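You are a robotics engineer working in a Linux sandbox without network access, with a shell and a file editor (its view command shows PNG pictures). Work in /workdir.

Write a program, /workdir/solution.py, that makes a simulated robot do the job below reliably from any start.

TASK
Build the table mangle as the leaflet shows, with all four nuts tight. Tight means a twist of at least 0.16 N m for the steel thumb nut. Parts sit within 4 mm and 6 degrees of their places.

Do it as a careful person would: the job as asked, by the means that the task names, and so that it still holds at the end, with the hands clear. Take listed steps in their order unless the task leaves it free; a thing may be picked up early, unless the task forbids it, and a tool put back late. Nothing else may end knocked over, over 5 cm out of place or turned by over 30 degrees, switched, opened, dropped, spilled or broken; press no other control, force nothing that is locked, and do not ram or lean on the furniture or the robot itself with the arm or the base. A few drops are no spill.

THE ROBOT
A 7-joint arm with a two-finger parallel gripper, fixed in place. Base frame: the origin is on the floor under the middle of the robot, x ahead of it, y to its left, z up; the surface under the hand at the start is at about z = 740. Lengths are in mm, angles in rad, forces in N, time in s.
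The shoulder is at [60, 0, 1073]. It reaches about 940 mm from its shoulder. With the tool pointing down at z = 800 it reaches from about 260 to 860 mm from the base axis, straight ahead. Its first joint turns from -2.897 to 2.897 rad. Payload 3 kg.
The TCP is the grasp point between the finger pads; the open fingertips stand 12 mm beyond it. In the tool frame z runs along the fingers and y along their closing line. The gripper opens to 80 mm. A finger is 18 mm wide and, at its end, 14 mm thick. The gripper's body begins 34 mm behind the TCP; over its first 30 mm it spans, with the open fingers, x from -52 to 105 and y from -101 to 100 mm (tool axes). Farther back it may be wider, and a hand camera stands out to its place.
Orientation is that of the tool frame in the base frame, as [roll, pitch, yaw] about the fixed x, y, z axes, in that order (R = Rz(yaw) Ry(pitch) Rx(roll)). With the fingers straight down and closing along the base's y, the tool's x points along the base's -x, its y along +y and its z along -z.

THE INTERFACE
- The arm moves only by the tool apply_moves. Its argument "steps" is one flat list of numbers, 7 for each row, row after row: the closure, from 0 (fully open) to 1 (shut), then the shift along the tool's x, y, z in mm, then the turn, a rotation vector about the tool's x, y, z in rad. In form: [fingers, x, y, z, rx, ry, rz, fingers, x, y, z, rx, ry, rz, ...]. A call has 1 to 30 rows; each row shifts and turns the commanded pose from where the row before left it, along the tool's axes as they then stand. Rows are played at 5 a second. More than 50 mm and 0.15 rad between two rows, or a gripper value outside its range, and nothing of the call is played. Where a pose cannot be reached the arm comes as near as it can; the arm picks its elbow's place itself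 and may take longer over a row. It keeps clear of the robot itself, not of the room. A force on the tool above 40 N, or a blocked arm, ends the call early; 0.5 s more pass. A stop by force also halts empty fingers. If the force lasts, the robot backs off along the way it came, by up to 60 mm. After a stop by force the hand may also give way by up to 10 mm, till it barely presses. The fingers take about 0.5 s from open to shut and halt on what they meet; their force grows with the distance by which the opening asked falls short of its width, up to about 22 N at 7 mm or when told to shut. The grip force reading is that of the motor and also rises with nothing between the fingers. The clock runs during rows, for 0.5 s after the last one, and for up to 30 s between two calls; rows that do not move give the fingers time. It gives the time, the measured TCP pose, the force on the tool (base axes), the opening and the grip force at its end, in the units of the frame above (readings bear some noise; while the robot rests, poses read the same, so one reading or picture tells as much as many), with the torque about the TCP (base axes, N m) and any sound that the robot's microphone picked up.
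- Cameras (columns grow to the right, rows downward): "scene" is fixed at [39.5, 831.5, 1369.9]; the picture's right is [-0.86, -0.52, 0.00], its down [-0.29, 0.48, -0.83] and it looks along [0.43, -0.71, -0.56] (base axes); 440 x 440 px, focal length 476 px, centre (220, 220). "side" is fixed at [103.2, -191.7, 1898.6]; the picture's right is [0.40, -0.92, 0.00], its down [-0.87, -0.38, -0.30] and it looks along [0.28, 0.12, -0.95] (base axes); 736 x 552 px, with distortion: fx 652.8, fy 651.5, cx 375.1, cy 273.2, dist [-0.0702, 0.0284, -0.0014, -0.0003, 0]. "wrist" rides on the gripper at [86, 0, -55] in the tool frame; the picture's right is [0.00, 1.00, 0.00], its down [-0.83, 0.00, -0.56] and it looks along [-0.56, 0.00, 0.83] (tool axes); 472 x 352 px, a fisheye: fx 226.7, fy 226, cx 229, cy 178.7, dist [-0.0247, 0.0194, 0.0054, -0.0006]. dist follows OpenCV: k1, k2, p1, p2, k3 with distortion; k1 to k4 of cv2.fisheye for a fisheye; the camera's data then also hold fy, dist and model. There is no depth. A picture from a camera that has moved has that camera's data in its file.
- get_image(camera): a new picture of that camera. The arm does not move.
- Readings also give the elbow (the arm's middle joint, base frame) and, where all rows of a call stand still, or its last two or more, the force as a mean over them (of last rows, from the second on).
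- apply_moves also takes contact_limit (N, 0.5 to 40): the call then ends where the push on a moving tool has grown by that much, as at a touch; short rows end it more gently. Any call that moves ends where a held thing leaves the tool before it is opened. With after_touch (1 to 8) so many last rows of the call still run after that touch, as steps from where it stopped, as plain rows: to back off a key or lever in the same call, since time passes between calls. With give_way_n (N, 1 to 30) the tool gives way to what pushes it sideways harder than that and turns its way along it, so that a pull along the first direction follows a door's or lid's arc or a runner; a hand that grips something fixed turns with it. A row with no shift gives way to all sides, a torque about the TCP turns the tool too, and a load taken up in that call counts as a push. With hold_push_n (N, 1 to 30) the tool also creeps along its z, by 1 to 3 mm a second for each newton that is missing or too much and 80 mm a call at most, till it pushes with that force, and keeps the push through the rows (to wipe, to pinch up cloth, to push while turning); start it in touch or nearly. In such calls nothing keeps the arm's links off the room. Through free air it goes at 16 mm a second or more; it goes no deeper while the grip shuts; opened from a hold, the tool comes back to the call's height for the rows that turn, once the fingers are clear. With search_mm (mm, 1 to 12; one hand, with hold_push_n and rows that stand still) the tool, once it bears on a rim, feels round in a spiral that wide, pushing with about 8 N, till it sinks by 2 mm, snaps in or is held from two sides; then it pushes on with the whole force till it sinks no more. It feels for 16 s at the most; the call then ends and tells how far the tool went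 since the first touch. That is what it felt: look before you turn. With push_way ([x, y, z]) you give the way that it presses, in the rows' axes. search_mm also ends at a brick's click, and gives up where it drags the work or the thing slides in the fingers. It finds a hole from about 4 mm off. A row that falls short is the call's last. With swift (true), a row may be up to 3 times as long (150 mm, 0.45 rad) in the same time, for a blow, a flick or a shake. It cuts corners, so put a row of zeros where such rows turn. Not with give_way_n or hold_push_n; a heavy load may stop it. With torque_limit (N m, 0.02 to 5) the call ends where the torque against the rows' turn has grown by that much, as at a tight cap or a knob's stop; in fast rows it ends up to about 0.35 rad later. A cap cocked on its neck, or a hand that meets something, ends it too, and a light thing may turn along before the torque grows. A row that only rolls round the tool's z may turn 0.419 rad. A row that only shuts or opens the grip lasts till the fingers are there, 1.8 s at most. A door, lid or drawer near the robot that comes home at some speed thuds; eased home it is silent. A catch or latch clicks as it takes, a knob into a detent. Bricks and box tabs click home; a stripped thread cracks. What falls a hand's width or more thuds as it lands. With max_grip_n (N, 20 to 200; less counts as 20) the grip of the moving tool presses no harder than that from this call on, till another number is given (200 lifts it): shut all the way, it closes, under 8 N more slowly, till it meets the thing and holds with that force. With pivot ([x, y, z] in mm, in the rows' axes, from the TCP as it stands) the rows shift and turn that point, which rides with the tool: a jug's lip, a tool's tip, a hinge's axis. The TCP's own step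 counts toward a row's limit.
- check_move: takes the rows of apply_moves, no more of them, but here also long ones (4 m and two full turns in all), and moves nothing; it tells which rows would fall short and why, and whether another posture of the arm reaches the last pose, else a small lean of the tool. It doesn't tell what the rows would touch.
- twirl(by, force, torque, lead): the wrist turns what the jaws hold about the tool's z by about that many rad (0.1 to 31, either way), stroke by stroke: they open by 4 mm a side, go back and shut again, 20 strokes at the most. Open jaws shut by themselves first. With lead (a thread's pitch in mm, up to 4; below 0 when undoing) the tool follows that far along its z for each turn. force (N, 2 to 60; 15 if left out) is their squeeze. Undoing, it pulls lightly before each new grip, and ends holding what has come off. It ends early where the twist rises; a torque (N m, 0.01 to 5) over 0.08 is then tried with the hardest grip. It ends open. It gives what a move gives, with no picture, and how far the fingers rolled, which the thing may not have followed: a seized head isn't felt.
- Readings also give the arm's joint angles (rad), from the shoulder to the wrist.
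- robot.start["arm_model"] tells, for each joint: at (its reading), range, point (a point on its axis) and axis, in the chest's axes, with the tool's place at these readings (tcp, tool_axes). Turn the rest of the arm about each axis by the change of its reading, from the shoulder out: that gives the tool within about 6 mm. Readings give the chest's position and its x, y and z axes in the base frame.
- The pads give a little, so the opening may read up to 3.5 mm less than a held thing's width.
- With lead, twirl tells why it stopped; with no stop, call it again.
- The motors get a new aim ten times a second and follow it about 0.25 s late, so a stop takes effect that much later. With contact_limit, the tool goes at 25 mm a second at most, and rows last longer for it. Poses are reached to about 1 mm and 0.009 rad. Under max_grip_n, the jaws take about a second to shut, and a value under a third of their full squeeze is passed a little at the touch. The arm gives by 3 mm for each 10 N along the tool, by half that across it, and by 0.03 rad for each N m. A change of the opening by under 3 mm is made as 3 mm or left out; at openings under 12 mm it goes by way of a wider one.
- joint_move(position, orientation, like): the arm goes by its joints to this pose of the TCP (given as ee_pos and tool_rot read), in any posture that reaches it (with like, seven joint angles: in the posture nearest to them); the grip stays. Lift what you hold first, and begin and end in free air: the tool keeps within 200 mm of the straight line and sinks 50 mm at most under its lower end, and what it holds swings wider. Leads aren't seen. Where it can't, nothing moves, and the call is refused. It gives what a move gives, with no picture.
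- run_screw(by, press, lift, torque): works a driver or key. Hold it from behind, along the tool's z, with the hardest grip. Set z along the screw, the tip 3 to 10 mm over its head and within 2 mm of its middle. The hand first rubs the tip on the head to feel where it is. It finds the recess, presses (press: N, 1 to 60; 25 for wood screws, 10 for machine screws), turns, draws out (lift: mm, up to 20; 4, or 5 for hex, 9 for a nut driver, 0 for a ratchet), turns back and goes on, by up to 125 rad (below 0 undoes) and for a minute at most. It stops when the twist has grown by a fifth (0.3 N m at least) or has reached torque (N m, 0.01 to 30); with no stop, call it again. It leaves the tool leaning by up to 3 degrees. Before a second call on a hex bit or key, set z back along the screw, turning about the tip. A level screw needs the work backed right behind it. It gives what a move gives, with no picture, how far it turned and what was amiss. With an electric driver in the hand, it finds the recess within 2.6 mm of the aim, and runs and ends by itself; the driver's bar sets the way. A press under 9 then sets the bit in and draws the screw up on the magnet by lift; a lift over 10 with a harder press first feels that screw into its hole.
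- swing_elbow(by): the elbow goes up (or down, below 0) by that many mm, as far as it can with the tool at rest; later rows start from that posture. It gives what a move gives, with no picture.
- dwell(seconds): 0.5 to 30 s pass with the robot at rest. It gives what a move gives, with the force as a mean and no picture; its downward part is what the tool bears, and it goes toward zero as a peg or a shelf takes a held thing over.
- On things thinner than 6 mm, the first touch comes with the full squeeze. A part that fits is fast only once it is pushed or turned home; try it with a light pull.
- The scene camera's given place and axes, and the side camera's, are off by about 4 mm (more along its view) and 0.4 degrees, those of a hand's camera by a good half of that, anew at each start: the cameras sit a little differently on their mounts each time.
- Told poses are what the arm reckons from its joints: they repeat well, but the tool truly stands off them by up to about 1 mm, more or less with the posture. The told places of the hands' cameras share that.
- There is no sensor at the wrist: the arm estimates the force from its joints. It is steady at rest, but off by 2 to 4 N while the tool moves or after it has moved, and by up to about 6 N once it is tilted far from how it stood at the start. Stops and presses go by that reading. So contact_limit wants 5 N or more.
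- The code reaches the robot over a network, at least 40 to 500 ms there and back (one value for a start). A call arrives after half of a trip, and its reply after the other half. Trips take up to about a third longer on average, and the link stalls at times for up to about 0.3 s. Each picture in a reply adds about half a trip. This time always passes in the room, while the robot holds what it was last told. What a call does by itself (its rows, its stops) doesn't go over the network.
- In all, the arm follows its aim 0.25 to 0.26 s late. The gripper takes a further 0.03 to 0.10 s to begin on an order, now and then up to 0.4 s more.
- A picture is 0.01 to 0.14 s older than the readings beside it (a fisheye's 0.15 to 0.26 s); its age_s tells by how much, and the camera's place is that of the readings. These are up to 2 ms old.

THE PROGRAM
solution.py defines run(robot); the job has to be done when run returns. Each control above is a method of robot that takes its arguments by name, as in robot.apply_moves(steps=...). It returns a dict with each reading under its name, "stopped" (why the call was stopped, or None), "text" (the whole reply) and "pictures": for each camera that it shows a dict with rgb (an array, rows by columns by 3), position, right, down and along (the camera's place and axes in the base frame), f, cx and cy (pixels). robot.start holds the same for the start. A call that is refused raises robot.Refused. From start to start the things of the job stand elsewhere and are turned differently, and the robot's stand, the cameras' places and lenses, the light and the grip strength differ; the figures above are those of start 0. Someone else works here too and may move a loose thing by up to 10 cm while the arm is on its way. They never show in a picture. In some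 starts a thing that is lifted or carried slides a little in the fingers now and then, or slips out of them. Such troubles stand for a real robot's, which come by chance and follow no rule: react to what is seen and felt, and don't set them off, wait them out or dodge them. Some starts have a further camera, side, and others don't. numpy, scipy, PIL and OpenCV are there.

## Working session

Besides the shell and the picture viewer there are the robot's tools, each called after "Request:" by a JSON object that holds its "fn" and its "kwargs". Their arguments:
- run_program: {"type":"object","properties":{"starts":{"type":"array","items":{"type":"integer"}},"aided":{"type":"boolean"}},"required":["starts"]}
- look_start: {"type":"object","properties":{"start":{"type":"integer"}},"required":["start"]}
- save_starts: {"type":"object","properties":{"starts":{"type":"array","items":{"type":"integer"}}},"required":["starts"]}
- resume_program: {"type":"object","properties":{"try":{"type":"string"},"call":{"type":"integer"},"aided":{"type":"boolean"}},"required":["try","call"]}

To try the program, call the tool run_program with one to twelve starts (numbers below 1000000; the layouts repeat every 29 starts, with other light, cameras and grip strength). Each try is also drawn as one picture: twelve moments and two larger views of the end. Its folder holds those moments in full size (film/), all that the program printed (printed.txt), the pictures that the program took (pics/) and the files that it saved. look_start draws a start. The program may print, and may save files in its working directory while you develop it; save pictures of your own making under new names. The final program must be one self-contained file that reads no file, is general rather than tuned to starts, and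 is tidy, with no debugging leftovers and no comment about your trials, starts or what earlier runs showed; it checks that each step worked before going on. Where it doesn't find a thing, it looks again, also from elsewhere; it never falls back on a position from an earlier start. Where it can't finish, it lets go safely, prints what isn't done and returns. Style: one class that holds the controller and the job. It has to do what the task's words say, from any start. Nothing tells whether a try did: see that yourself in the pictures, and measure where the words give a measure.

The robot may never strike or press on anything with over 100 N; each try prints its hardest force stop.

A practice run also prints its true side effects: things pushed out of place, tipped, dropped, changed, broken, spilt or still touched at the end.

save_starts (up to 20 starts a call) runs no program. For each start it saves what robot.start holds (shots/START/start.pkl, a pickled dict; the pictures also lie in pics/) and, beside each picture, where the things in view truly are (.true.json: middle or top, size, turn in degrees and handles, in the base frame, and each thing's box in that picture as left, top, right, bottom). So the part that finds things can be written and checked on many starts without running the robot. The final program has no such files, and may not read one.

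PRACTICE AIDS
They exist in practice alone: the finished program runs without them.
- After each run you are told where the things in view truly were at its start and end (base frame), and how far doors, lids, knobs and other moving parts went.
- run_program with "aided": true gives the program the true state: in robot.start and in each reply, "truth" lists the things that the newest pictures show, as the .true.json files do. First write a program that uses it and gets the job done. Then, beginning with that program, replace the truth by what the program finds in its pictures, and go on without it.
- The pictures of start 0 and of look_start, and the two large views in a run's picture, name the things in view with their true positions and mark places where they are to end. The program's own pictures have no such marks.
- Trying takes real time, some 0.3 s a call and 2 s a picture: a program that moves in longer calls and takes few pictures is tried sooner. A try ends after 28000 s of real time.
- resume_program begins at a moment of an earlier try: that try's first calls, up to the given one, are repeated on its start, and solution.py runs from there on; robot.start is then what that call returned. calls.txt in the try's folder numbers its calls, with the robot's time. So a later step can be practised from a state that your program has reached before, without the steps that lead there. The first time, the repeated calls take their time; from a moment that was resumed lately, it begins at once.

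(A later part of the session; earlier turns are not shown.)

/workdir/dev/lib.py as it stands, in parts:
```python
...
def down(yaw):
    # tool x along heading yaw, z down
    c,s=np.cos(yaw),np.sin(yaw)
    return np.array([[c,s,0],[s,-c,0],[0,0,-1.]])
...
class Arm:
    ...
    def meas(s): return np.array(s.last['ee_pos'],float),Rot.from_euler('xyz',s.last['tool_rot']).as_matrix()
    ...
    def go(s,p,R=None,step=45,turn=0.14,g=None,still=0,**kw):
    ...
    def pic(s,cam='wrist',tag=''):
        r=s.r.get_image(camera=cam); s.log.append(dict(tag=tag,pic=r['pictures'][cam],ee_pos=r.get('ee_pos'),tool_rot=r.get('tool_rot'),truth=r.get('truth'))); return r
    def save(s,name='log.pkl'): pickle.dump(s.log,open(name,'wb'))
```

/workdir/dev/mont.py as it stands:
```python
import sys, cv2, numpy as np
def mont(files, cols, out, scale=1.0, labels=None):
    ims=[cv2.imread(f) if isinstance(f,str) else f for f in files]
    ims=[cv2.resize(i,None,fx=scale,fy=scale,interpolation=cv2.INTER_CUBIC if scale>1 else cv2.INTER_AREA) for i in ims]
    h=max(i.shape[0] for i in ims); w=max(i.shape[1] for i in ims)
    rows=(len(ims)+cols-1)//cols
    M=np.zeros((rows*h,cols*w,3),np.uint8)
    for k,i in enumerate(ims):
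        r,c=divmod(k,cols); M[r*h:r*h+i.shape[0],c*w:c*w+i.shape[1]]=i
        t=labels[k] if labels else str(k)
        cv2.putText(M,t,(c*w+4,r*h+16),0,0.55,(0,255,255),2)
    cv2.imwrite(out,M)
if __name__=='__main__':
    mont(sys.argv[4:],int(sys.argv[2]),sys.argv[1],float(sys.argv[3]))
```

View /workdir/view/a.png

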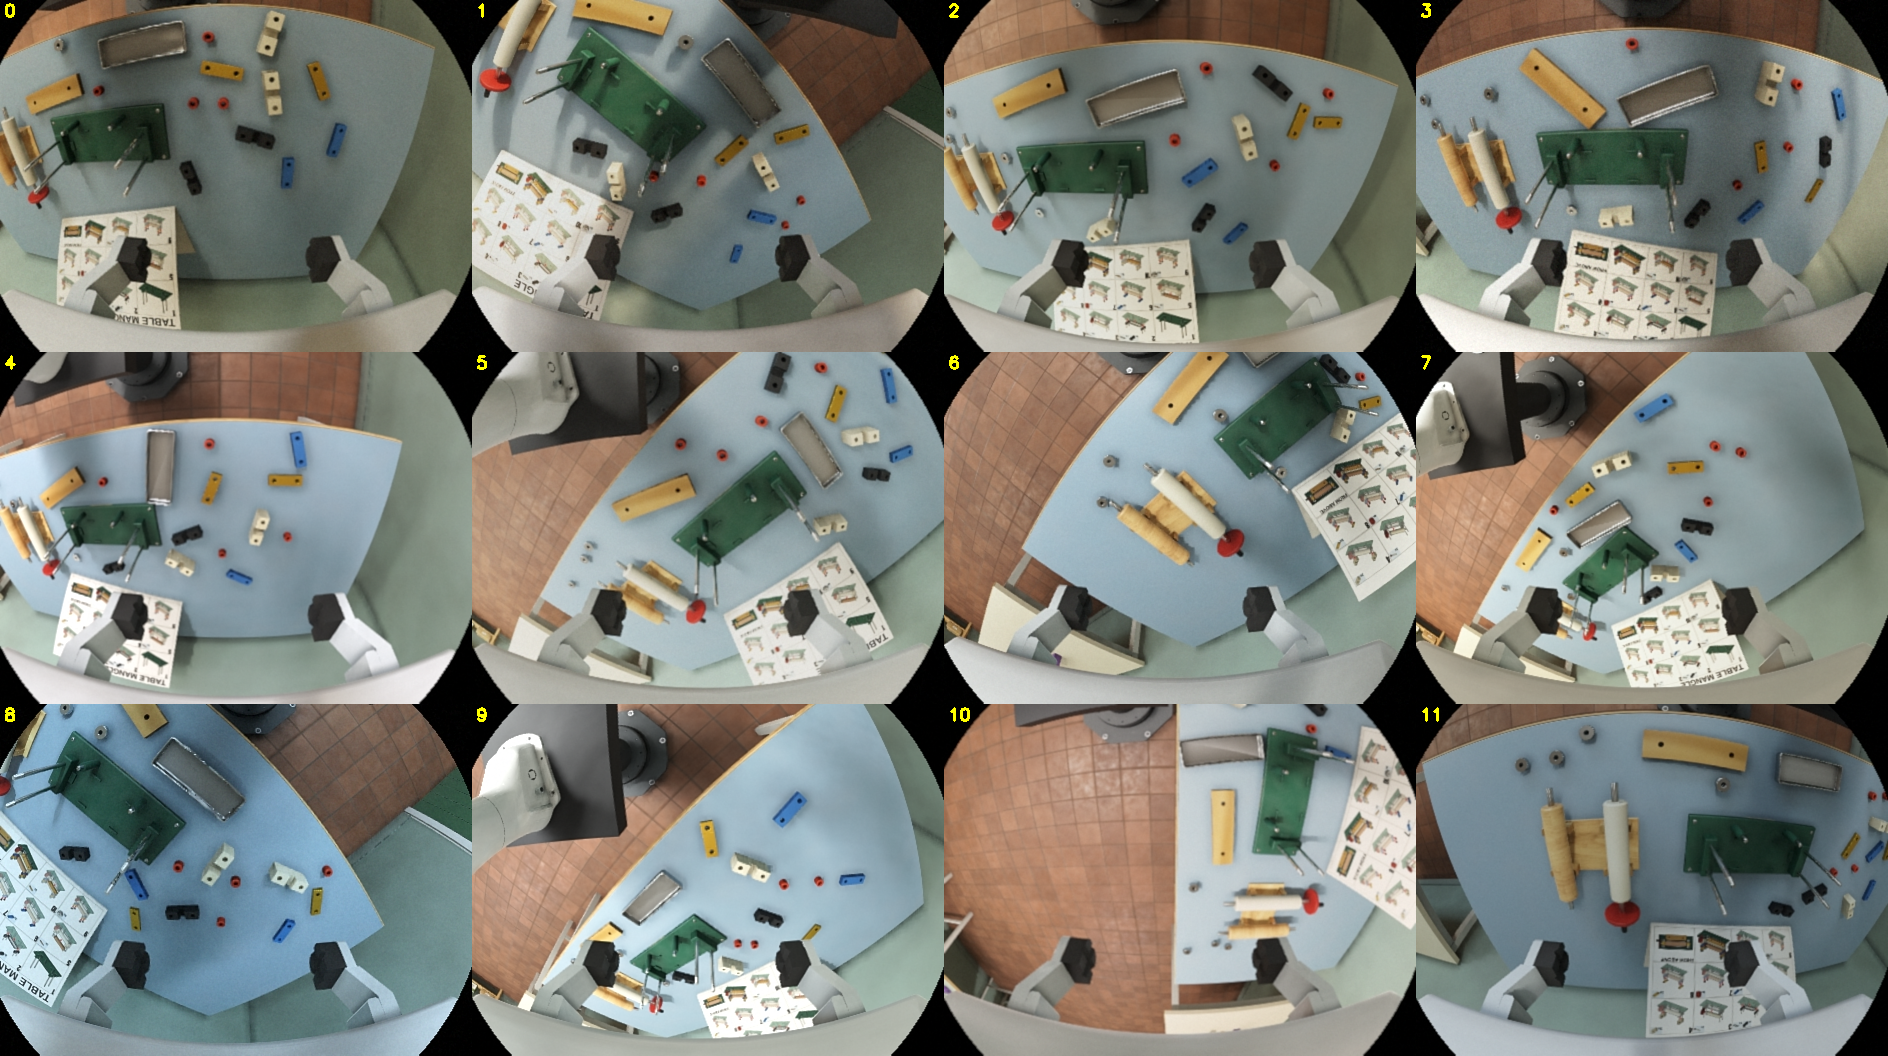

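View /workdir/view/b.png

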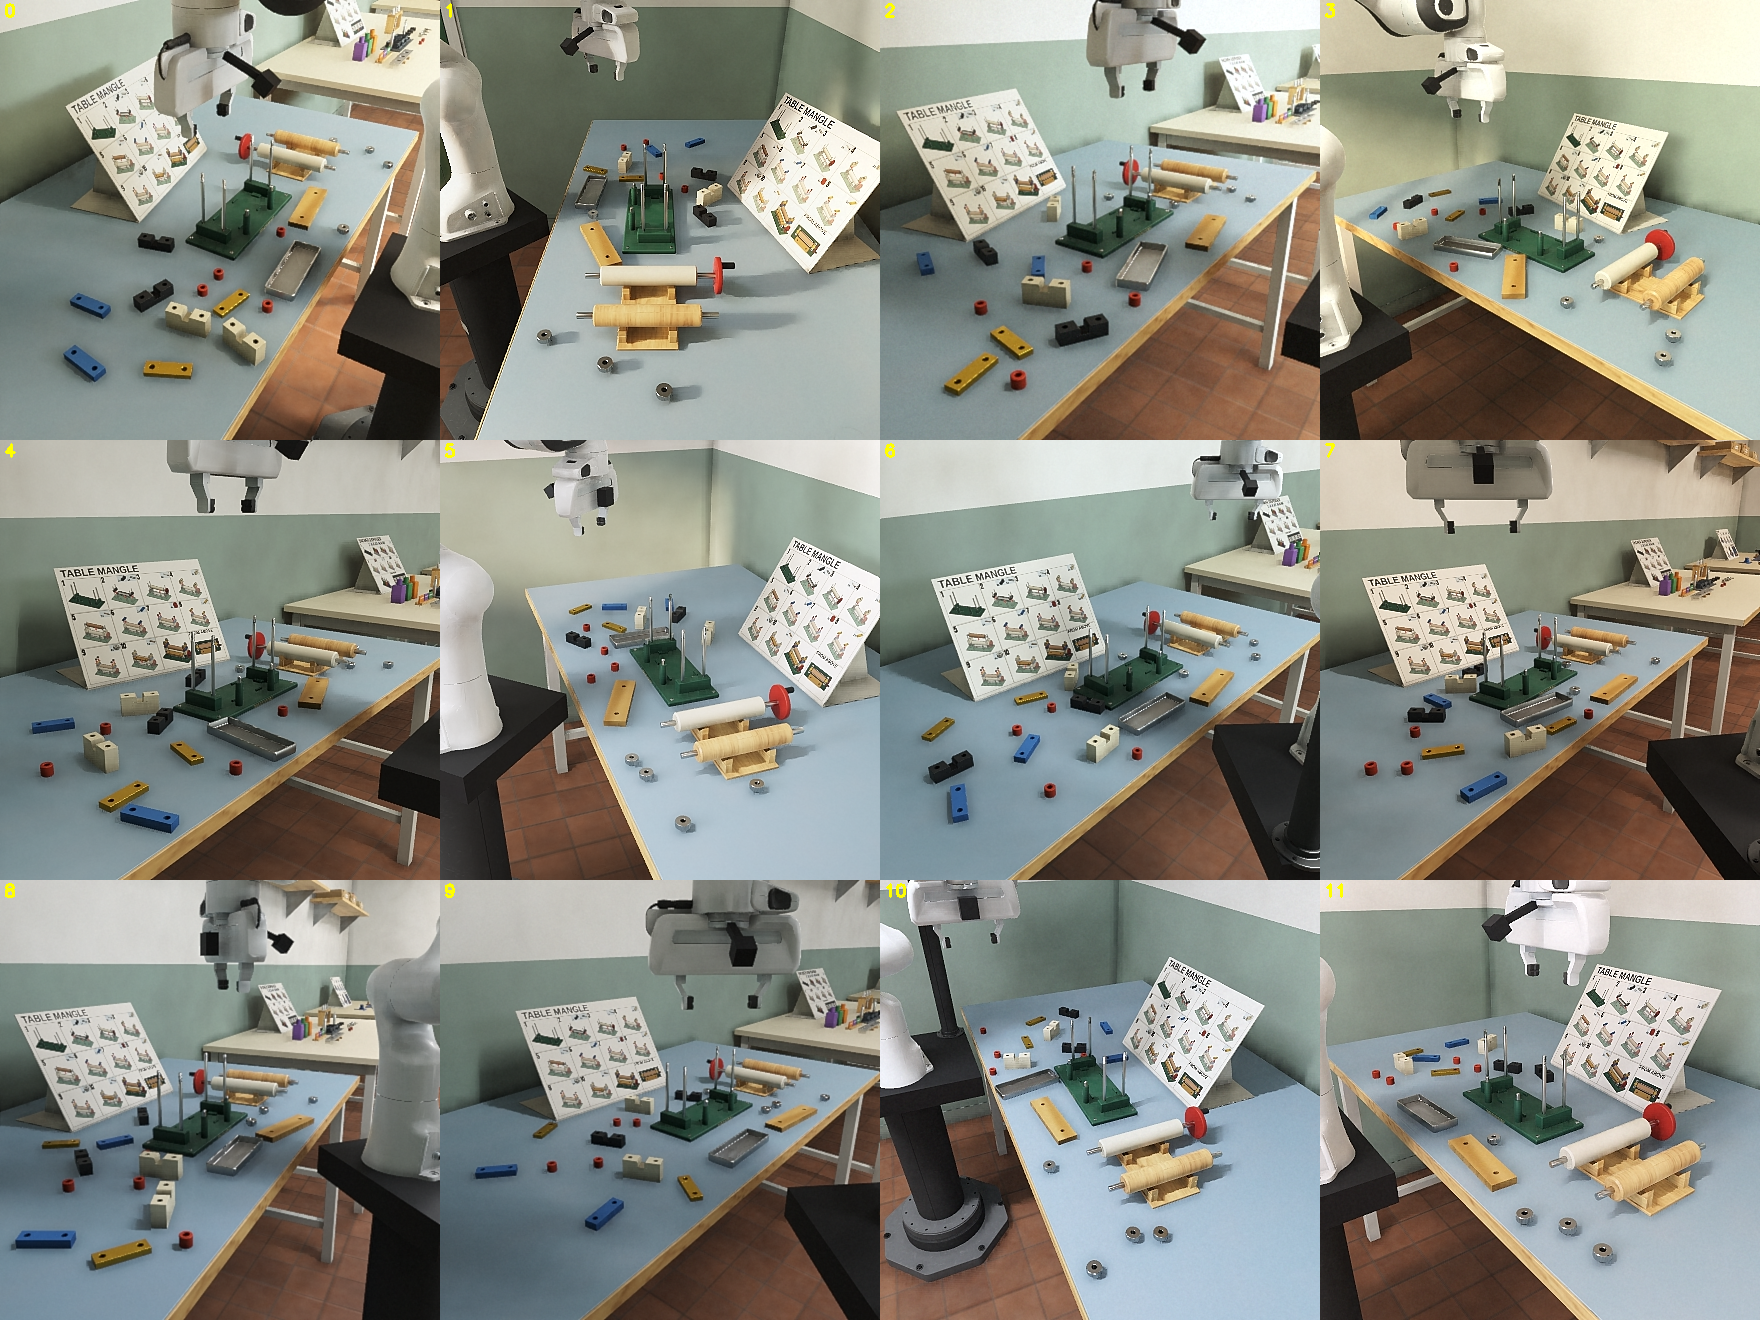

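```bash
cd /workdir; cat > solution.py <<'EOF'
import sys; sys.path.insert(0,'/workdir/dev')
from lib import *
def run(robot):
    a=Arm(robot)
    def note(tag,r):
        if r['stopped']: print(tag,'STOP',r['stopped'],r['ee_pos'],r['gripper_width'],r['clock'])
        for l in r['text'].split('\n'):
            if 'sound' in l or 'hear' in l or 'thud' in l: print(tag,l)
    def near(r,name,p):
        t=[t for t in r['truth'] if t['name'].startswith(name)] if isinstance(r['truth'],list) else [t for t in r['truth']['things'] if t['name'].startswith(name)]
        return min(t,key=lambda t:np.linalg.norm(np.array(t['centre'])-p)) if t else None
    def turn(p,h):
        h0=getattr(a,'h',180)
        if abs(h-h0)>150: note('turn',a.go((a.p+np.array(p))/2,down(np.radians((h+h0)/2))))
        a.h=h; r=a.go(p,down(np.radians(h))); note('turn',r); return r
    def rel(tag,name):
        r=a.pic(tag=tag); t=near(r,name,a.p); p,R=a.meas()
        print(tag,None if t is None else ((R.T@(np.array(t['centre'])-p)).round(1).tolist(),t['yaw'],t['tilt']),'w',a.last['gripper_width'],a.last['grasp_force'])
    def pick(name,x,y,z,h,w):
        a.g=1-min(80,w+20)/80
        turn([x,y,960],h); a.go([x,y,z+40],still=2)
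        r=a.pic(tag=name+' over'); t=near(r,name,[x,y,z])
        if t and np.hypot(t['centre'][0]-x,t['centre'][1]-y)>30: print(name,'MOVED',t)
        note('down',a.go([x,y,z],step=20,still=2))
        a.go(a.p,g=1,still=3)
        note('up',a.go([x,y,960],still=3)); rel(name+' up',name)
    def place(name,x,y,z0,z1,h,w):
        turn([x,y,960],h); note('above',a.go([x,y,z0],still=2)); rel(name+' above',name)
        note('in',a.go([x,y,z1],step=4,contact_limit=12))
        note('open',a.go(a.p,g=1-(w+10)/80,still=2))
        a.go([x,y,960])
    pick('drip',299,116,754,94,60); place('drip',494,0,800,766,90,60)
    pick('black',492,327,758,253,24); place('black',494,110,928,820,180,24)
    pick('black',589,192,758,195,24); place('black',494,-110,928,820,180,24)
    pick('crank',499,-276,782,180,40); place('crank',494,-15,850,795,90,40)
    pick('cream',396,352,766,190,24); place('cream',494,110,936,832,180,24)
    pick('cream',290,344,766,165,24); place('cream',494,-110,936,850,180,24)
    pick('plain',494,-386,782,180,40); place('plain',494,-10,890,835,90,40)
    pick('pres',494,507,754,173,24); place('pres',494,110,924,872,180,24)
    pick('pres',579,405,754,184,24); place('pres',494,-110,924,872,180,24)
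    for i,(x,y,X,Y) in enumerate([(421,209,468,110),(423,265,520,110),(376,12,468,-110),(297,240,520,-110)]):
        pick('red',x,y,756,180,20); place('red',X,Y,926,874,180,20)
    pick('brass',371,447,754,207,24); place('brass',494,110,924,890,180,24)
    pick('brass',360,263,754,258,24); place('brass',494,-110,924,890,180,24)
    a.save()
EOF
```

```text
(no output)
```

Request:
{"fn": "run_program", "kwargs": {"starts": [29,58,87,116], "aided": true}}

```text
start 29: the program ran to its end; ended at 307 s after 196 calls; force stops 3, the hardest at 40 N; side effects: none; picture: runs/014_start29/film.png
truly, at the start (base frame, mm): black bearing middle [589.0, 192.0, 752.0], turned -75.0 degrees; black bearing middle [492.0, 327.0, 752.0], turned -17.0 degrees; cream bearing middle [396.0, 352.0, 760.0], turned 100.0 degrees; cream bearing middle [290.0, 344.0, 760.0], turned 75.0 degrees; pressure pad middle [494.0, 507.0, 747.0], turned -97.0 degrees; pressure pad middle [579.0, 405.0, 747.0], turned -86.0 degrees; brass bridge middle [371.0, 447.0, 745.0], turned 117.0 degrees; brass bridge middle [360.0, 263.0, 745.0], turned -12.0 degrees; red buffer middle [421.0, 209.0, 749.0], turned 2.0 degrees; red buffer middle [423.0, 265.0, 749.0], turned -19.0 degrees; red buffer middle [376.0, 12.0, 749.0], turned 0.0 degrees; red buffer middle [297.0, 240.0, 749.0], turned -108.0 degrees; crank roller middle [506.0, -276.0, 784.0], turned -90.0 degrees; plain roller middle [484.0, -386.0, 784.0], turned -90.0 degrees; drip pan middle [299.0, 116.0, 749.0], turned -87.0 degrees; feed board middle [365.0, -122.0, 747.0], turned -84.0 degrees
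truly, at the end (base frame, mm): black bearing middle [493.0, -111.0, 792.0], turned -90.0 degrees; black bearing middle [493.0, 110.0, 792.0], turned -90.0 degrees; cream bearing middle [394.0, 357.0, 778.0], turned 111.0 degrees; cream bearing middle [494.0, -110.0, 825.0], turned 89.0 degrees; pressure pad middle [494.0, 110.0, 850.0], turned -90.0 degrees; pressure pad middle [495.0, -110.0, 852.0], turned -90.0 degrees; brass bridge middle [371.0, 447.0, 745.0], turned 117.0 degrees; brass bridge middle [494.0, -110.0, 882.0], turned -90.0 degrees; red buffer middle [467.0, 110.0, 865.0], turned 3.0 degrees; red buffer middle [423.0, 265.0, 749.0], turned -19.0 degrees; red buffer middle [468.0, -110.0, 868.0], turned 0.0 degrees; red buffer middle [520.0, -110.0, 868.0], turned -111.0 degrees; crank roller middle [494.0, -23.0, 798.0], turned -180.0 degrees; plain roller middle [494.0, 0.0, 838.0], turned -180.0 degrees; drip pan middle [299.0, 116.0, 749.0], turned -87.0 degrees; feed board middle [365.0, -122.0, 747.0], turned -84.0 degrees
e, as far along as the tool got [493.5, 109.9, 840.3] 23.5 39.7
black up ([-1.3, 0.3, 6.0], -75.0, 0) w 23.5 36.9
black above ([-1.8, -0.3, 5.7], -90.0, 0) w 23.5 37.1
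in STOP stopped in row 20: the force on the tool changed by as much as was asked; the commanded pose now lies on the row's line, as far along as the tool got [493.7, -109.6, 859.0] 23.5 59.4
crank up ([-7.1, 0.1, -2.9], -90.0, 90) w 39.1 37.4
crank above ([-7.2, -0.2, -2.6], -180.0, 90) w 39.1 36.9
up STOP stopped in row 8: the held thing left the tool; the commanded pose is now the measured one [394.1, 350.7, 961.2] 0.0 92.3
up heard: thud
cream up ([19.2, -0.2, 178.1], 116.0, 66) w 0.0 26.9
cream above ([101.9, 246.0, 158.2], 112.0, 90) w 0.0 27.0
cream up ([0.0, 0.0, 5.3], 75.0, 1) w 23.8 37.6
cream above ([-0.2, 0.1, 5.5], 90.0, 1) w 23.8 37.1
plain up ([10.1, -0.3, -0.4], -90.0, 90) w 38.9 36.8
plain above ([9.2, -0.4, -0.2], -180.0, 90) w 38.9 37.0
pres up ([-0.2, -0.7, 7.9], -97.0, 0) w 23.0 36.9
pres above ([0.0, -0.6, 10.2], -90.0, 0) w 23.0 37.0
pres up ([-0.1, -0.3, 8.4], -86.0, 0) w 23.0 37.3
pres above ([0.1, -0.4, 8.6], -90.0, 0) w 23.0 37.0
red up ([0.4, -0.6, 7.2], 3.0, 0) w 14.9 36.3
red above ([1.2, 0.2, 7.2], 3.0, 0) w 14.9 36.9
down STOP stopped in row 3: the force on the tool passed its limit at 40 N (the readings are from after the stop); the commanded pose is now the measured one [424.1, 266.2, 781.2] 40.3 211.3
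red up ([-44.1, -156.2, 95.0], 3.0, 1) w 0.0 28.1
red above ([52.5, -0.0, 60.7], 3.0, 1) w 0.0 27.4
in STOP stopped in row 4: the force on the tool passed its limit at 40 N (the readings are from after the stop); the commanded pose is now the measured one [519.3, 110.2, 917.4] 0.0 221.2
red up ([0.6, -0.5, 5.9], 0.0, 0) w 14.9 37.0
red above ([-0.1, -0.6, 6.2], 0.0, 0) w 14.9 36.7
red up ([-0.2, -0.2, 6.4], -111.0, 0) w 13.9 37.4
red above ([0.8, 0.2, 6.7], -111.0, 0) w 13.9 37.2
down STOP stopped in row 3: the force on the tool passed its limit at 40 N (the readings are from after the stop); the commanded pose is now the measured one [371.0, 446.8, 781.4] 43.9 272.0
brass up ([0.6, 1.5, 214.5], 117.0, 0) w 0.0 28.4
brass above ([134.0, 151.8, 178.7], -12.0, 0) w 0.0 28.7
brass up ([1.3, -0.2, 7.7], -12.0, 0) w 23.5 36.8
brass above ([0.8, -0.5, 7.8], -90.0, 0) w 23.5 37.2
in STOP stopped in row 9: the force on the tool changed by as much as was asked; the commanded pose now lies on the row's line, as far along as the tool got [495.4, -109.3, 890.0] 23.5 304.1

start 58: the program ran to its end; ended at 306 s after 196 calls; force stops 1, the hardest at 40 N; side effects: none; picture: runs/014_start58/film.png
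truly, at the start (base frame, mm): black bearing middle [589.0, 192.0, 752.0], turned -75.0 degrees; black bearing middle [492.0, 327.0, 752.0], turned -17.0 degrees; cream bearing middle [396.0, 352.0, 760.0], turned 100.0 degrees; cream bearing middle [290.0, 344.0, 760.0], turned 75.0 degrees; pressure pad middle [494.0, 507.0, 747.0], turned -97.0 degrees; pressure pad middle [579.0, 405.0, 747.0], turned -86.0 degrees; brass bridge middle [371.0, 447.0, 745.0], turned 117.0 degrees; brass bridge middle [360.0, 263.0, 745.0], turned -12.0 degrees; red buffer middle [421.0, 209.0, 749.0], turned 2.0 degrees; red buffer middle [423.0, 265.0, 749.0], turned -19.0 degrees; red buffer middle [376.0, 12.0, 749.0], turned 0.0 degrees; red buffer middle [297.0, 240.0, 749.0], turned -108.0 degrees; crank roller middle [506.0, -276.0, 784.0], turned -90.0 degrees; plain roller middle [484.0, -386.0, 784.0], turned -90.0 degrees; drip pan middle [299.0, 116.0, 749.0], turned -87.0 degrees; feed board middle [365.0, -122.0, 747.0], turned -84.0 degrees
truly, at the end (base frame, mm): black bearing middle [585.0, 191.0, 752.0], turned -72.0 degrees; black bearing middle [494.0, 111.0, 792.0], turned -90.0 degrees; cream bearing middle [494.0, 109.0, 825.0], turned 90.0 degrees; cream bearing middle [493.0, -110.0, 816.0], turned 90.0 degrees; pressure pad middle [495.0, 110.0, 852.0], turned -90.0 degrees; pressure pad middle [494.0, -111.0, 844.0], turned -90.0 degrees; brass bridge middle [495.0, 110.0, 882.0], turned 90.0 degrees; brass bridge middle [358.0, 169.0, 745.0], turned -29.0 degrees; red buffer middle [468.0, 109.0, 868.0], turned 9.0 degrees; red buffer middle [520.0, 110.0, 868.0], turned -18.0 degrees; red buffer middle [354.0, 105.0, 749.0], turned 15.0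 degrees; red buffer middle [520.0, -110.0, 860.0], turned -116.0 degrees; crank roller middle [494.0, -21.0, 794.0], turned -180.0 degrees; plain roller middle [494.0, 0.0, 834.0], turned -180.0 degrees; drip pan middle [291.0, 116.0, 749.0], turned -84.0 degrees; feed board middle [365.0, -122.0, 747.0], turned -84.0 degrees
in row 8: the held thing left the tool; the commanded pose is now the measured one [589.0, 192.1, 959.0] 0.0 49.9
black up ([2.3, -0.8, 207.0], -72.0, 0) w 0.0 28.7
black above ([-0.3, 219.4, 136.2], -90.0, 0) w 0.0 29.0
crank up ([-7.2, 0.6, -1.4], -90.0, 90) w 39.0 40.1
crank above ([-7.0, -0.1, -1.2], 180.0, 90) w 39.0 39.4
cream up ([-0.7, 0.3, 5.1], 100.0, 0) w 23.7 40.2
cream above ([-0.5, 0.1, 5.2], 90.0, 0) w 23.7 39.9
cream up ([-0.4, 0.4, 7.0], 75.0, 2) w 23.7 39.6
cream above ([-0.4, -0.3, 7.4], 90.0, 1) w 23.7 40.3
plain up ([9.7, 0.1, 1.2], -90.0, 89) w 39.0 39.6
plain above ([9.8, 0.2, 1.3], 180.0, 89) w 39.0 39.6
pres up ([-0.2, 0.0, 7.2], -97.0, 0) w 23.1 40.0
pres above ([-0.6, 0.5, 7.2], -90.0, 0) w 23.1 40.3
pres up ([-0.9, -0.1, 7.7], -86.0, 0) w 23.1 40.2
pres above ([-1.2, 0.1, 8.2], -90.0, 0) w 23.1 40.0
red up ([-0.4, -0.0, 6.7], 3.0, 0) w 14.7 40.0
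red above ([-0.1, -0.2, 6.4], 3.0, 0) w 14.7 39.9
in STOP stopped in row 4: the force on the tool changed by as much as was asked; the commanded pose now lies on the row's line, as far along as the tool got [468.1, 110.3, 919.9] 14.7 210.1
red up ([-0.3, 0.3, 5.3], -22.0, 0) w 13.8 40.3
red above ([-1.2, -0.4, 5.1], -22.0, 0) w 13.8 39.6
in STOP stopped in row 5: the force on the tool changed by as much as was asked; the commanded pose now lies on the row's line, as far along as the tool got [520.0, 109.7, 918.3] 13.8 226.2
red MOVED {'name': 'red buffer', 'centre': [357.0, 107.0, 749.0], 'size': [20.0, 20.0, 18.0], 'yaw': 8.0, 'tilt': 0, 'foot_top_z': [740.0, 758.0]}
red up ([-91.9, 97.8, 91.6], 9.0, 0) w 0.0 31.3
red above ([1.2, 219.4, 57.4], 9.0, 0) w 0.0 31.8
in STOP stopped in row 4: the force on the tool passed its limit at 40 N (the readings are from after the stop); the commanded pose is now the measured one [469.0, -110.0, 917.3] 5.1 244.1
red up ([-0.5, -0.6, 8.0], -111.0, 0) w 13.8 40.2
red above ([-0.8, 0.0, 9.7], -112.0, 1) w 13.8 39.8
in STOP stopped in row 3: the force on the tool changed by as much as was asked; the commanded pose now lies on the row's line, as far along as the tool got [520.0, -110.1, 921.9] 16.5 265.1
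brass up ([-0.4, 0.2, 7.2], 117.0, 0) w 23.4 39.6
brass above ([-0.2, 0.2, 7.9], 90.0, 0) w 23.4 40.0
brass up ([-0.3, 0.3, 7.9], -12.0, 0) w 23.4 39.8
turn STOP stopped in row 6: the held thing left the tool; the commanded pose is now the measured one [431.7, 63.1, 959.8] 0.0 299.0
turn heard: thud
brass above ([-131.3, 177.0, 42.1], 90.0, 0) w 0.0 29.0

start 87: the program ran to its end; ended at 342 s after 196 calls; force stops 0; side effects: none; picture: runs/014_start87/film.png
truly, at the start (base frame, mm): black bearing middle [589.0, 192.0, 752.0], turned -75.0 degrees; black bearing middle [492.0, 327.0, 752.0], turned -17.0 degrees; cream bearing middle [396.0, 352.0, 760.0], turned 100.0 degrees; cream bearing middle [290.0, 344.0, 760.0], turned 75.0 degrees; pressure pad middle [494.0, 507.0, 747.0], turned -97.0 degrees; pressure pad middle [579.0, 405.0, 747.0], turned -86.0 degrees; brass bridge middle [371.0, 447.0, 745.0], turned 117.0 degrees; brass bridge middle [360.0, 263.0, 745.0], turned -12.0 degrees; red buffer middle [421.0, 209.0, 749.0], turned 2.0 degrees; red buffer middle [423.0, 265.0, 749.0], turned -19.0 degrees; red buffer middle [376.0, 12.0, 749.0], turned 0.0 degrees; red buffer middle [297.0, 240.0, 749.0], turned -108.0 degrees; crank roller middle [506.0, -276.0, 784.0], turned -90.0 degrees; plain roller middle [484.0, -386.0, 784.0], turned -90.0 degrees; drip pan middle [299.0, 116.0, 749.0], turned -86.0 degrees; feed board middle [365.0, -122.0, 747.0], turned -84.0 degrees
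truly, at the end (base frame, mm): black bearing middle [494.0, -110.0, 792.0], turned -90.0 degrees; black bearing middle [494.0, 110.0, 792.0], turned -89.0 degrees; cream bearing middle [493.0, 110.0, 825.0], turned 90.0 degrees; cream bearing middle [494.0, -110.0, 825.0], turned 90.0 degrees; pressure pad middle [529.0, 543.0, 747.0], turned -90.0 degrees; pressure pad middle [494.0, -110.0, 852.0], turned -90.0 degrees; brass bridge middle [493.0, 110.0, 868.0], turned 90.0 degrees; brass bridge middle [494.0, -110.0, 882.0], turned -90.0 degrees; red buffer middle [468.0, 110.0, 854.0], turned 3.0 degrees; red buffer middle [520.0, 111.0, 854.0], turned -22.0 degrees; red buffer middle [468.0, -109.0, 868.0], turned 3.0 degrees; red buffer middle [520.0, -110.0, 868.0], turned -96.0 degrees; crank roller middle [494.0, -23.0, 798.0], turned -180.0 degrees; plain roller middle [493.0, -2.0, 838.0], turned -180.0 degrees; drip pan middle [299.0, 116.0, 749.0], turned -86.0 degrees; feed board middle [365.0, -122.0, 747.0], turned -84.0 degrees
ose now lies on the row's line, as far along as the tool got [493.7, -15.2, 797.6] 39.0 94.4
cream up ([1.3, 0.1, 5.1], 100.0, 0) w 23.8 24.4
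cream above ([1.8, -0.4, 5.0], 90.0, 0) w 23.8 25.0
cream up ([1.4, -0.1, 4.1], 75.0, 0) w 23.8 25.1
cream above ([1.5, 0.3, 4.1], 90.0, 0) w 23.8 24.3
in STOP stopped in row 9: the force on the tool changed by as much as was asked; the commanded pose now lies on the row's line, as far along as the tool got [494.7, -109.9, 910.0] 23.8 143.4
plain up ([8.5, -0.4, -0.2], -90.0, 90) w 39.0 24.6
plain above ([8.9, 0.2, -1.4], -180.0, 90) w 39.0 24.6
in STOP stopped in row 14: the force on the tool changed by as much as was asked; the commanded pose now lies on the row's line, as far along as the tool got [493.2, -10.1, 837.5] 39.0 166.1
pres MOVED {'name': 'pressure pad', 'centre': [528.0, 554.0, 747.0], 'size': [24.0, 76.0, 14.0], 'yaw': -90.0, 'tilt': 0, 'foot_top_z': [740.0, 754.0]}
pres up ([-29.7, 39.2, 215.6], -90.0, 0) w 0.0 18.5
pres above ([-83.6, 295.1, 179.5], -86.0, 0) w 0.0 18.2
pres up ([0.9, 0.1, 9.3], -86.0, 0) w 23.2 24.6
pres above ([1.0, -0.2, 8.5], -90.0, 0) w 23.2 25.2
in STOP stopped in row 7: the force on the tool changed by as much as was asked; the commanded pose now lies on the row's line, as far along as the tool got [494.4, -110.5, 901.5] 23.2 211.8
red up ([-0.8, 0.0, 5.0], 3.0, 0) w 16.0 25.4
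red above ([-1.4, 0.0, 5.5], 3.0, 0) w 16.0 25.5
red up ([0.1, 0.1, 6.2], -21.0, 0) w 15.0 24.6
red above ([-0.3, -0.5, 5.2], -21.0, 0) w 15.0 25.4
red up ([-1.3, 0.5, 6.2], 0.0, 0) w 16.0 25.3
red above ([-1.2, -0.1, 6.3], 0.0, 0) w 16.0 25.6
in STOP stopped in row 4: the force on the tool changed by as much as was asked; the commanded pose now lies on the row's line, as far along as the tool got [467.9, -109.5, 918.6] 16.0 274.1
red up ([-0.9, 0.1, 5.7], -112.0, 0) w 15.0 24.7
red above ([-1.5, 0.0, 6.1], -112.0, 0) w 15.0 24.8
in STOP stopped in row 4: the force on the tool changed by as much as was asked; the commanded pose now lies on the row's line, as far along as the tool got [519.4, -110.0, 919.2] 15.0 294.6
brass up ([1.7, 0.2, 9.1], 117.0, 0) w 23.8 25.2
brass above ([1.9, 0.1, 9.0], 90.0, 0) w 23.8 25.6
brass up ([1.0, 0.1, 8.7], -12.0, 0) w 23.8 25.1
brass above ([1.0, -0.0, 8.1], -90.0, 0) w 23.8 25.3
in STOP stopped in row 9: the force on the tool changed by as much as was asked; the commanded pose now lies on the row's line, as far along as the tool got [494.2, -109.9, 890.6] 23.8 339.0

start 116: the program ran to its end; ended at 289 s after 196 calls; force stops 5, the hardest at 67 N; side effects: none; picture: runs/014_start116/film.png
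truly, at the start (base frame, mm): black bearing middle [589.0, 192.0, 752.0], turned -75.0 degrees; black bearing middle [492.0, 327.0, 752.0], turned -17.0 degrees; cream bearing middle [396.0, 352.0, 760.0], turned 100.0 degrees; cream bearing middle [290.0, 344.0, 760.0], turned 75.0 degrees; pressure pad middle [494.0, 507.0, 747.0], turned -97.0 degrees; pressure pad middle [579.0, 405.0, 747.0], turned -86.0 degrees; brass bridge middle [371.0, 447.0, 745.0], turned 117.0 degrees; brass bridge middle [360.0, 263.0, 745.0], turned -12.0 degrees; red buffer middle [421.0, 209.0, 749.0], turned 2.0 degrees; red buffer middle [423.0, 265.0, 749.0], turned -19.0 degrees; red buffer middle [376.0, 12.0, 749.0], turned 0.0 degrees; red buffer middle [297.0, 240.0, 749.0], turned -108.0 degrees; crank roller middle [506.0, -276.0, 784.0], turned -90.0 degrees; plain roller middle [484.0, -386.0, 784.0], turned -90.0 degrees; drip pan middle [299.0, 116.0, 749.0], turned -86.0 degrees; feed board middle [365.0, -122.0, 747.0], turned -84.0 degrees
truly, at the end (base frame, mm): black bearing middle [589.0, 192.0, 752.0], turned -75.0 degrees; black bearing middle [494.0, 111.0, 792.0], turned -90.0 degrees; cream bearing middle [493.0, 110.0, 825.0], turned 91.0 degrees; cream bearing middle [306.0, 333.0, 752.0], turned 49.0 degrees; pressure pad middle [493.0, 422.0, 747.0], turned -96.0 degrees; pressure pad middle [494.0, -110.0, 842.0], turned -90.0 degrees; brass bridge middle [493.0, 110.0, 868.0], turned 90.0 degrees; brass bridge middle [494.0, -110.0, 872.0], turned -90.0 degrees; red buffer middle [469.0, 110.0, 854.0], turned 4.0 degrees; red buffer middle [520.0, 110.0, 854.0], turned -22.0 degrees; red buffer middle [468.0, -110.0, 857.0], turned 3.0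 degrees; red buffer middle [520.0, -110.0, 860.0], turned -107.0 degrees; crank roller middle [495.0, -20.0, 794.0], turned -180.0 degrees; plain roller middle [494.0, 0.0, 834.0], turned -179.0 degrees; drip pan middle [299.0, 116.0, 749.0], turned -86.0 degrees; feed board middle [365.0, -122.0, 747.0], turned -84.0 degrees
e, as far along as the tool got [493.3, 109.9, 928.8] 23.8 96.2
up STOP stopped in row 4: the held thing left the tool; the commanded pose is now the measured one [292.9, 344.4, 895.9] 0.0 107.0
cream up ([-14.9, -9.1, 143.9], 49.0, 90) w 0.0 32.5
cream above ([1.5, 221.0, 111.6], 90.0, 0) w 0.0 32.4
plain up ([10.4, 0.2, 0.2], -90.0, 90) w 38.9 41.8
plain above ([13.5, 0.7, 2.1], 180.0, 88) w 38.9 41.4
in STOP stopped in row 14: the force on the tool changed by as much as was asked; the commanded pose now lies on the row's line, as far along as the tool got [495.0, -10.4, 844.7] 38.9 136.4
pres up ([4.0, 0.2, 5.1], -97.0, 1) w 23.2 42.4
turn STOP stopped in row 4: the held thing left the tool; the commanded pose is now the measured one [495.7, 362.4, 954.3] 0.0 150.8
turn heard: thud
pres above ([-57.6, 304.8, 173.4], -86.0, 0) w 0.0 32.5
pres up ([-0.3, 0.1, 6.8], -86.0, 0) w 23.0 42.2
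pres above ([-0.2, 0.2, 6.7], -90.0, 0) w 23.0 42.1
in STOP stopped in row 9: the force on the tool changed by as much as was asked; the commanded pose now lies on the row's line, as far along as the tool got [495.2, -110.6, 899.9] 23.0 174.9
red up ([2.0, 0.6, 5.6], 3.0, 0) w 14.6 41.9
red above ([1.6, 0.5, 5.9], 3.0, 0) w 14.6 42.0
red up ([2.1, -0.0, 6.5], -21.0, 0) w 13.8 42.2
red above ([1.7, 0.3, 6.2], -21.0, 0) w 13.8 42.0
in STOP stopped in row 4: the force on the tool changed by as much as was asked; the commanded pose now lies on the row's line, as far along as the tool got [521.0, 110.2, 918.5] 17.0 209.6
red up ([-0.6, -0.6, 5.9], 0.0, 0) w 14.6 41.9
red above ([-0.1, 0.0, 5.6], 0.0, 0) w 14.6 42.0
in STOP stopped in row 4: the force on the tool changed by as much as was asked; the commanded pose now lies on the row's line, as far along as the tool got [467.8, -110.0, 919.0] 14.6 226.5
red up ([-2.1, -0.0, 5.7], -113.0, 0) w 13.8 41.5
red above ([-1.3, -0.2, 5.7], -113.0, 0) w 13.8 42.1
in STOP stopped in row 3: the force on the tool changed by as much as was asked; the commanded pose now lies on the row's line, as far along as the tool got [519.4, -110.3, 919.9] 13.8 246.4
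brass up ([-2.6, 0.0, 7.5], 117.0, 0) w 23.5 42.2
brass above ([-2.7, -0.2, 7.2], 90.0, 0) w 23.5 42.2
in STOP stopped in row 9: the force on the tool changed by as much as was asked; the commanded pose now lies on the row's line, as far along as the tool got [492.2, 109.5, 897.6] 23.5 266.5
brass up ([0.7, 0.2, 9.5], -12.0, 0) w 23.5 42.1
brass above ([0.5, 0.4, 8.7], -90.0, 1) w 23.5 41.7
```

```bash
cd /workdir; for s in 29 58 87 116; do echo == $s; head -14 runs/014_start$s/printed.txt | cut -c1-260; done; head -12 runs/014_start29/calls.txt | cut -c1-250
```

```text
== 29
SHORT ["row 11 (row 11: the arm would meet the robot's body; short by 20.0 mm and 0.105 rad)"]
turn STOP short [304.8, 102.4, 973.5] 79.9 2.8
SHORT ["row 1 (row 1: the arm would meet the robot's body; short by 36.0 mm and 0.0 rad)"]
SHORT ["row 1 (row 1: the arm would meet the robot's body; short by 18.0 mm and 0.0 rad)"]
down STOP short [304.8, 102.6, 973.7] 79.9 4.7
SHORT ["row 1 (row 1: the arm would meet the robot's body; short by 20.0 mm and 0.0 rad)"]
up STOP short [304.8, 102.6, 973.7] 0.0 7.3
drip up ([14.2, -4.1, 224.7], -87.0, 0) w 0.0 28.4
drip above ([116.5, -193.2, 50.1], -87.0, 0) w 0.0 29.1
black up ([-0.2, -0.6, 5.2], -17.0, 0) w 23.5 36.7
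black above ([0.3, 0.3, 4.9], -90.0, 1) w 23.5 37.0
in STOP stopped in row 24: the force on the tool changed by as much as was asked; the commanded pose now lies on the row's line, as far along as the tool got [493.5, 109.9, 840.3] 23.5 39.7
black up ([-1.3, 0.3, 6.0], -75.0, 0) w 23.5 36.9
black above ([-1.8, -0.3, 5.7], -90.0, 0) w 23.5 37.1
== 58
SHORT ["row 11 (row 11: the arm would meet the robot's body; short by 9.0 mm and 0.052 rad)"]
turn STOP short [303.8, 112.2, 966.6] 80.1 3.0
SHORT ["row 1 (row 1: the arm would meet the robot's body; short by 43.0 mm and 0.0 rad)"]
SHORT ["row 1 (row 1: the arm would meet the robot's body; short by 19.0 mm and 0.0 rad)"]
down STOP short [303.7, 112.2, 967.0] 80.1 4.9
SHORT ["row 1 (row 1: the arm would meet the robot's body; short by 9.0 mm and 0.0 rad)"]
up STOP short [303.7, 112.2, 967.0] 0.0 7.6
drip up ([4.1, -3.8, 218.0], -87.0, 0) w 0.0 19.2
drip above ([115.4, -195.8, 51.0], -87.0, 0) w 0.0 20.2
black up ([0.2, 0.8, 6.4], -17.0, 0) w 23.4 40.0
black above ([0.9, -0.1, 6.1], -89.0, 0) w 23.4 40.1
in STOP stopped in row 9: the force on the tool changed by as much as was asked; the commanded pose now lies on the row's line, as far along as the tool got [494.3, 110.6, 903.9] 23.4 38.8
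open heard: thud
up STOP stopped in row 8: the held thing left the tool; the commanded pose is now the measured one [589.0, 192.1, 959.0] 0.0 49.9
== 87
SHORT ['row 11 (row 11: joint 4, 7 at its end (1 is at the shoulder); short by 24.0 mm and 0.087 rad)']
turn STOP short [309.0, 96.7, 971.8] 80.0 4.5
SHORT ['row 1 (row 1: joint 4, 7 at its end (1 is at the shoulder); short by 41.0 mm and 0.0 rad)']
SHORT ['row 1 (row 1: joint 4, 7 at its end (1 is at the shoulder); short by 17.0 mm and 0.0 rad)']
down STOP short [311.0, 98.6, 966.0] 80.0 6.9
SHORT ['row 1 (row 1: joint 4, 7 at its end (1 is at the shoulder); short by 17.0 mm and 0.0 rad)']
up STOP short [308.6, 103.2, 964.9] 0.0 9.9
drip up ([13.8, -4.3, 216.0], -86.0, 0) w 0.0 18.7
drip above ([117.7, -194.4, 51.5], -86.0, 0) w 0.0 18.9
black up ([-0.9, 0.4, 4.7], -17.0, 0) w 23.8 25.1
black above ([-0.5, 0.6, 4.8], -90.0, 0) w 23.8 24.5
black up ([-0.2, -0.3, 5.4], -75.0, 0) w 23.8 25.3
black above ([-0.5, -0.2, 5.6], -90.0, 0) w 23.8 25.3
crank up ([-7.7, 0.0, -0.2], -90.0, 90) w 39.0 25.3
== 116
SHORT ["row 11 (row 11: the arm would meet the robot's body; short by 6.0 mm and 0.035 rad)"]
turn STOP short [302.4, 119.9, 962.7] 79.9 2.9
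SHORT ["row 1 (row 1: the arm would meet the robot's body; short by 41.0 mm and 0.0 rad)"]
SHORT ["row 1 (row 1: the arm would meet the robot's body; short by 19.0 mm and 0.0 rad)"]
down STOP short [302.2, 119.9, 961.7] 79.9 4.6
SHORT ["row 1 (row 1: the arm would meet the robot's body; short by 5.0 mm and 0.0 rad)"]
up STOP short [302.2, 119.9, 961.7] 0.0 7.2
drip up ([-3.3, -3.3, 212.7], -86.0, 0) w 0.0 32.8
drip above ([116.2, -194.7, 50.9], -86.0, 0) w 0.0 32.8
black up ([0.2, -0.5, 5.1], -17.0, 0) w 23.5 41.7
black above ([-0.1, 0.2, 5.8], -89.0, 0) w 23.5 41.9
turn STOP stopped in row 2: the force on the tool passed its limit at 40 N (the readings are from after the stop); the commanded pose is now the measured one [497.2, 114.9, 859.3] 43.5 42.9
down STOP stopped in row 2: the force on the tool passed its limit at 67 N (the readings are from after the stop); the commanded pose is now the measured one [497.8, 121.2, 850.4] 43.5 45.1
up STOP stopped in row 2: the force on the tool passed its limit at 40 N (the readings are from after the stop); the commanded pose is now the measured one [497.2, 123.8, 853.5] 0.0 47.7
1 2.8 s apply_moves
2 3.6 s apply_moves
3 3.8 s get_image
4 4.7 s apply_moves
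5 6.5 s apply_moves
6 7.3 s apply_moves
7 7.5 s get_image
8 9.2 s apply_moves
9 11.0 s apply_moves
10 11.1 s get_image
11 13.6 s apply_moves
12 15.2 s apply_moves
```

```bash
cd /workdir; python -c "
import sys; sys.path.insert(0,'dev')
from lib import *
from mont import mont
L=pickle.load(open('runs/004_start0/log.pkl','rb'))
print([l['tag'] for l in L])
mont([l['pic']['rgb'][...,::-1].copy() for l in L][:12],4,'view/a.png',1,[l['tag'] for l in L])
"
```

```text
['base top', 'left rods', 'mid rods', 'right rods', 'right rods2', 'left rods2', 'pegs', 'rollers', 'rollers2', 'nuts', 'board', 'pan', 'cream', 'black', 'buffer']
```

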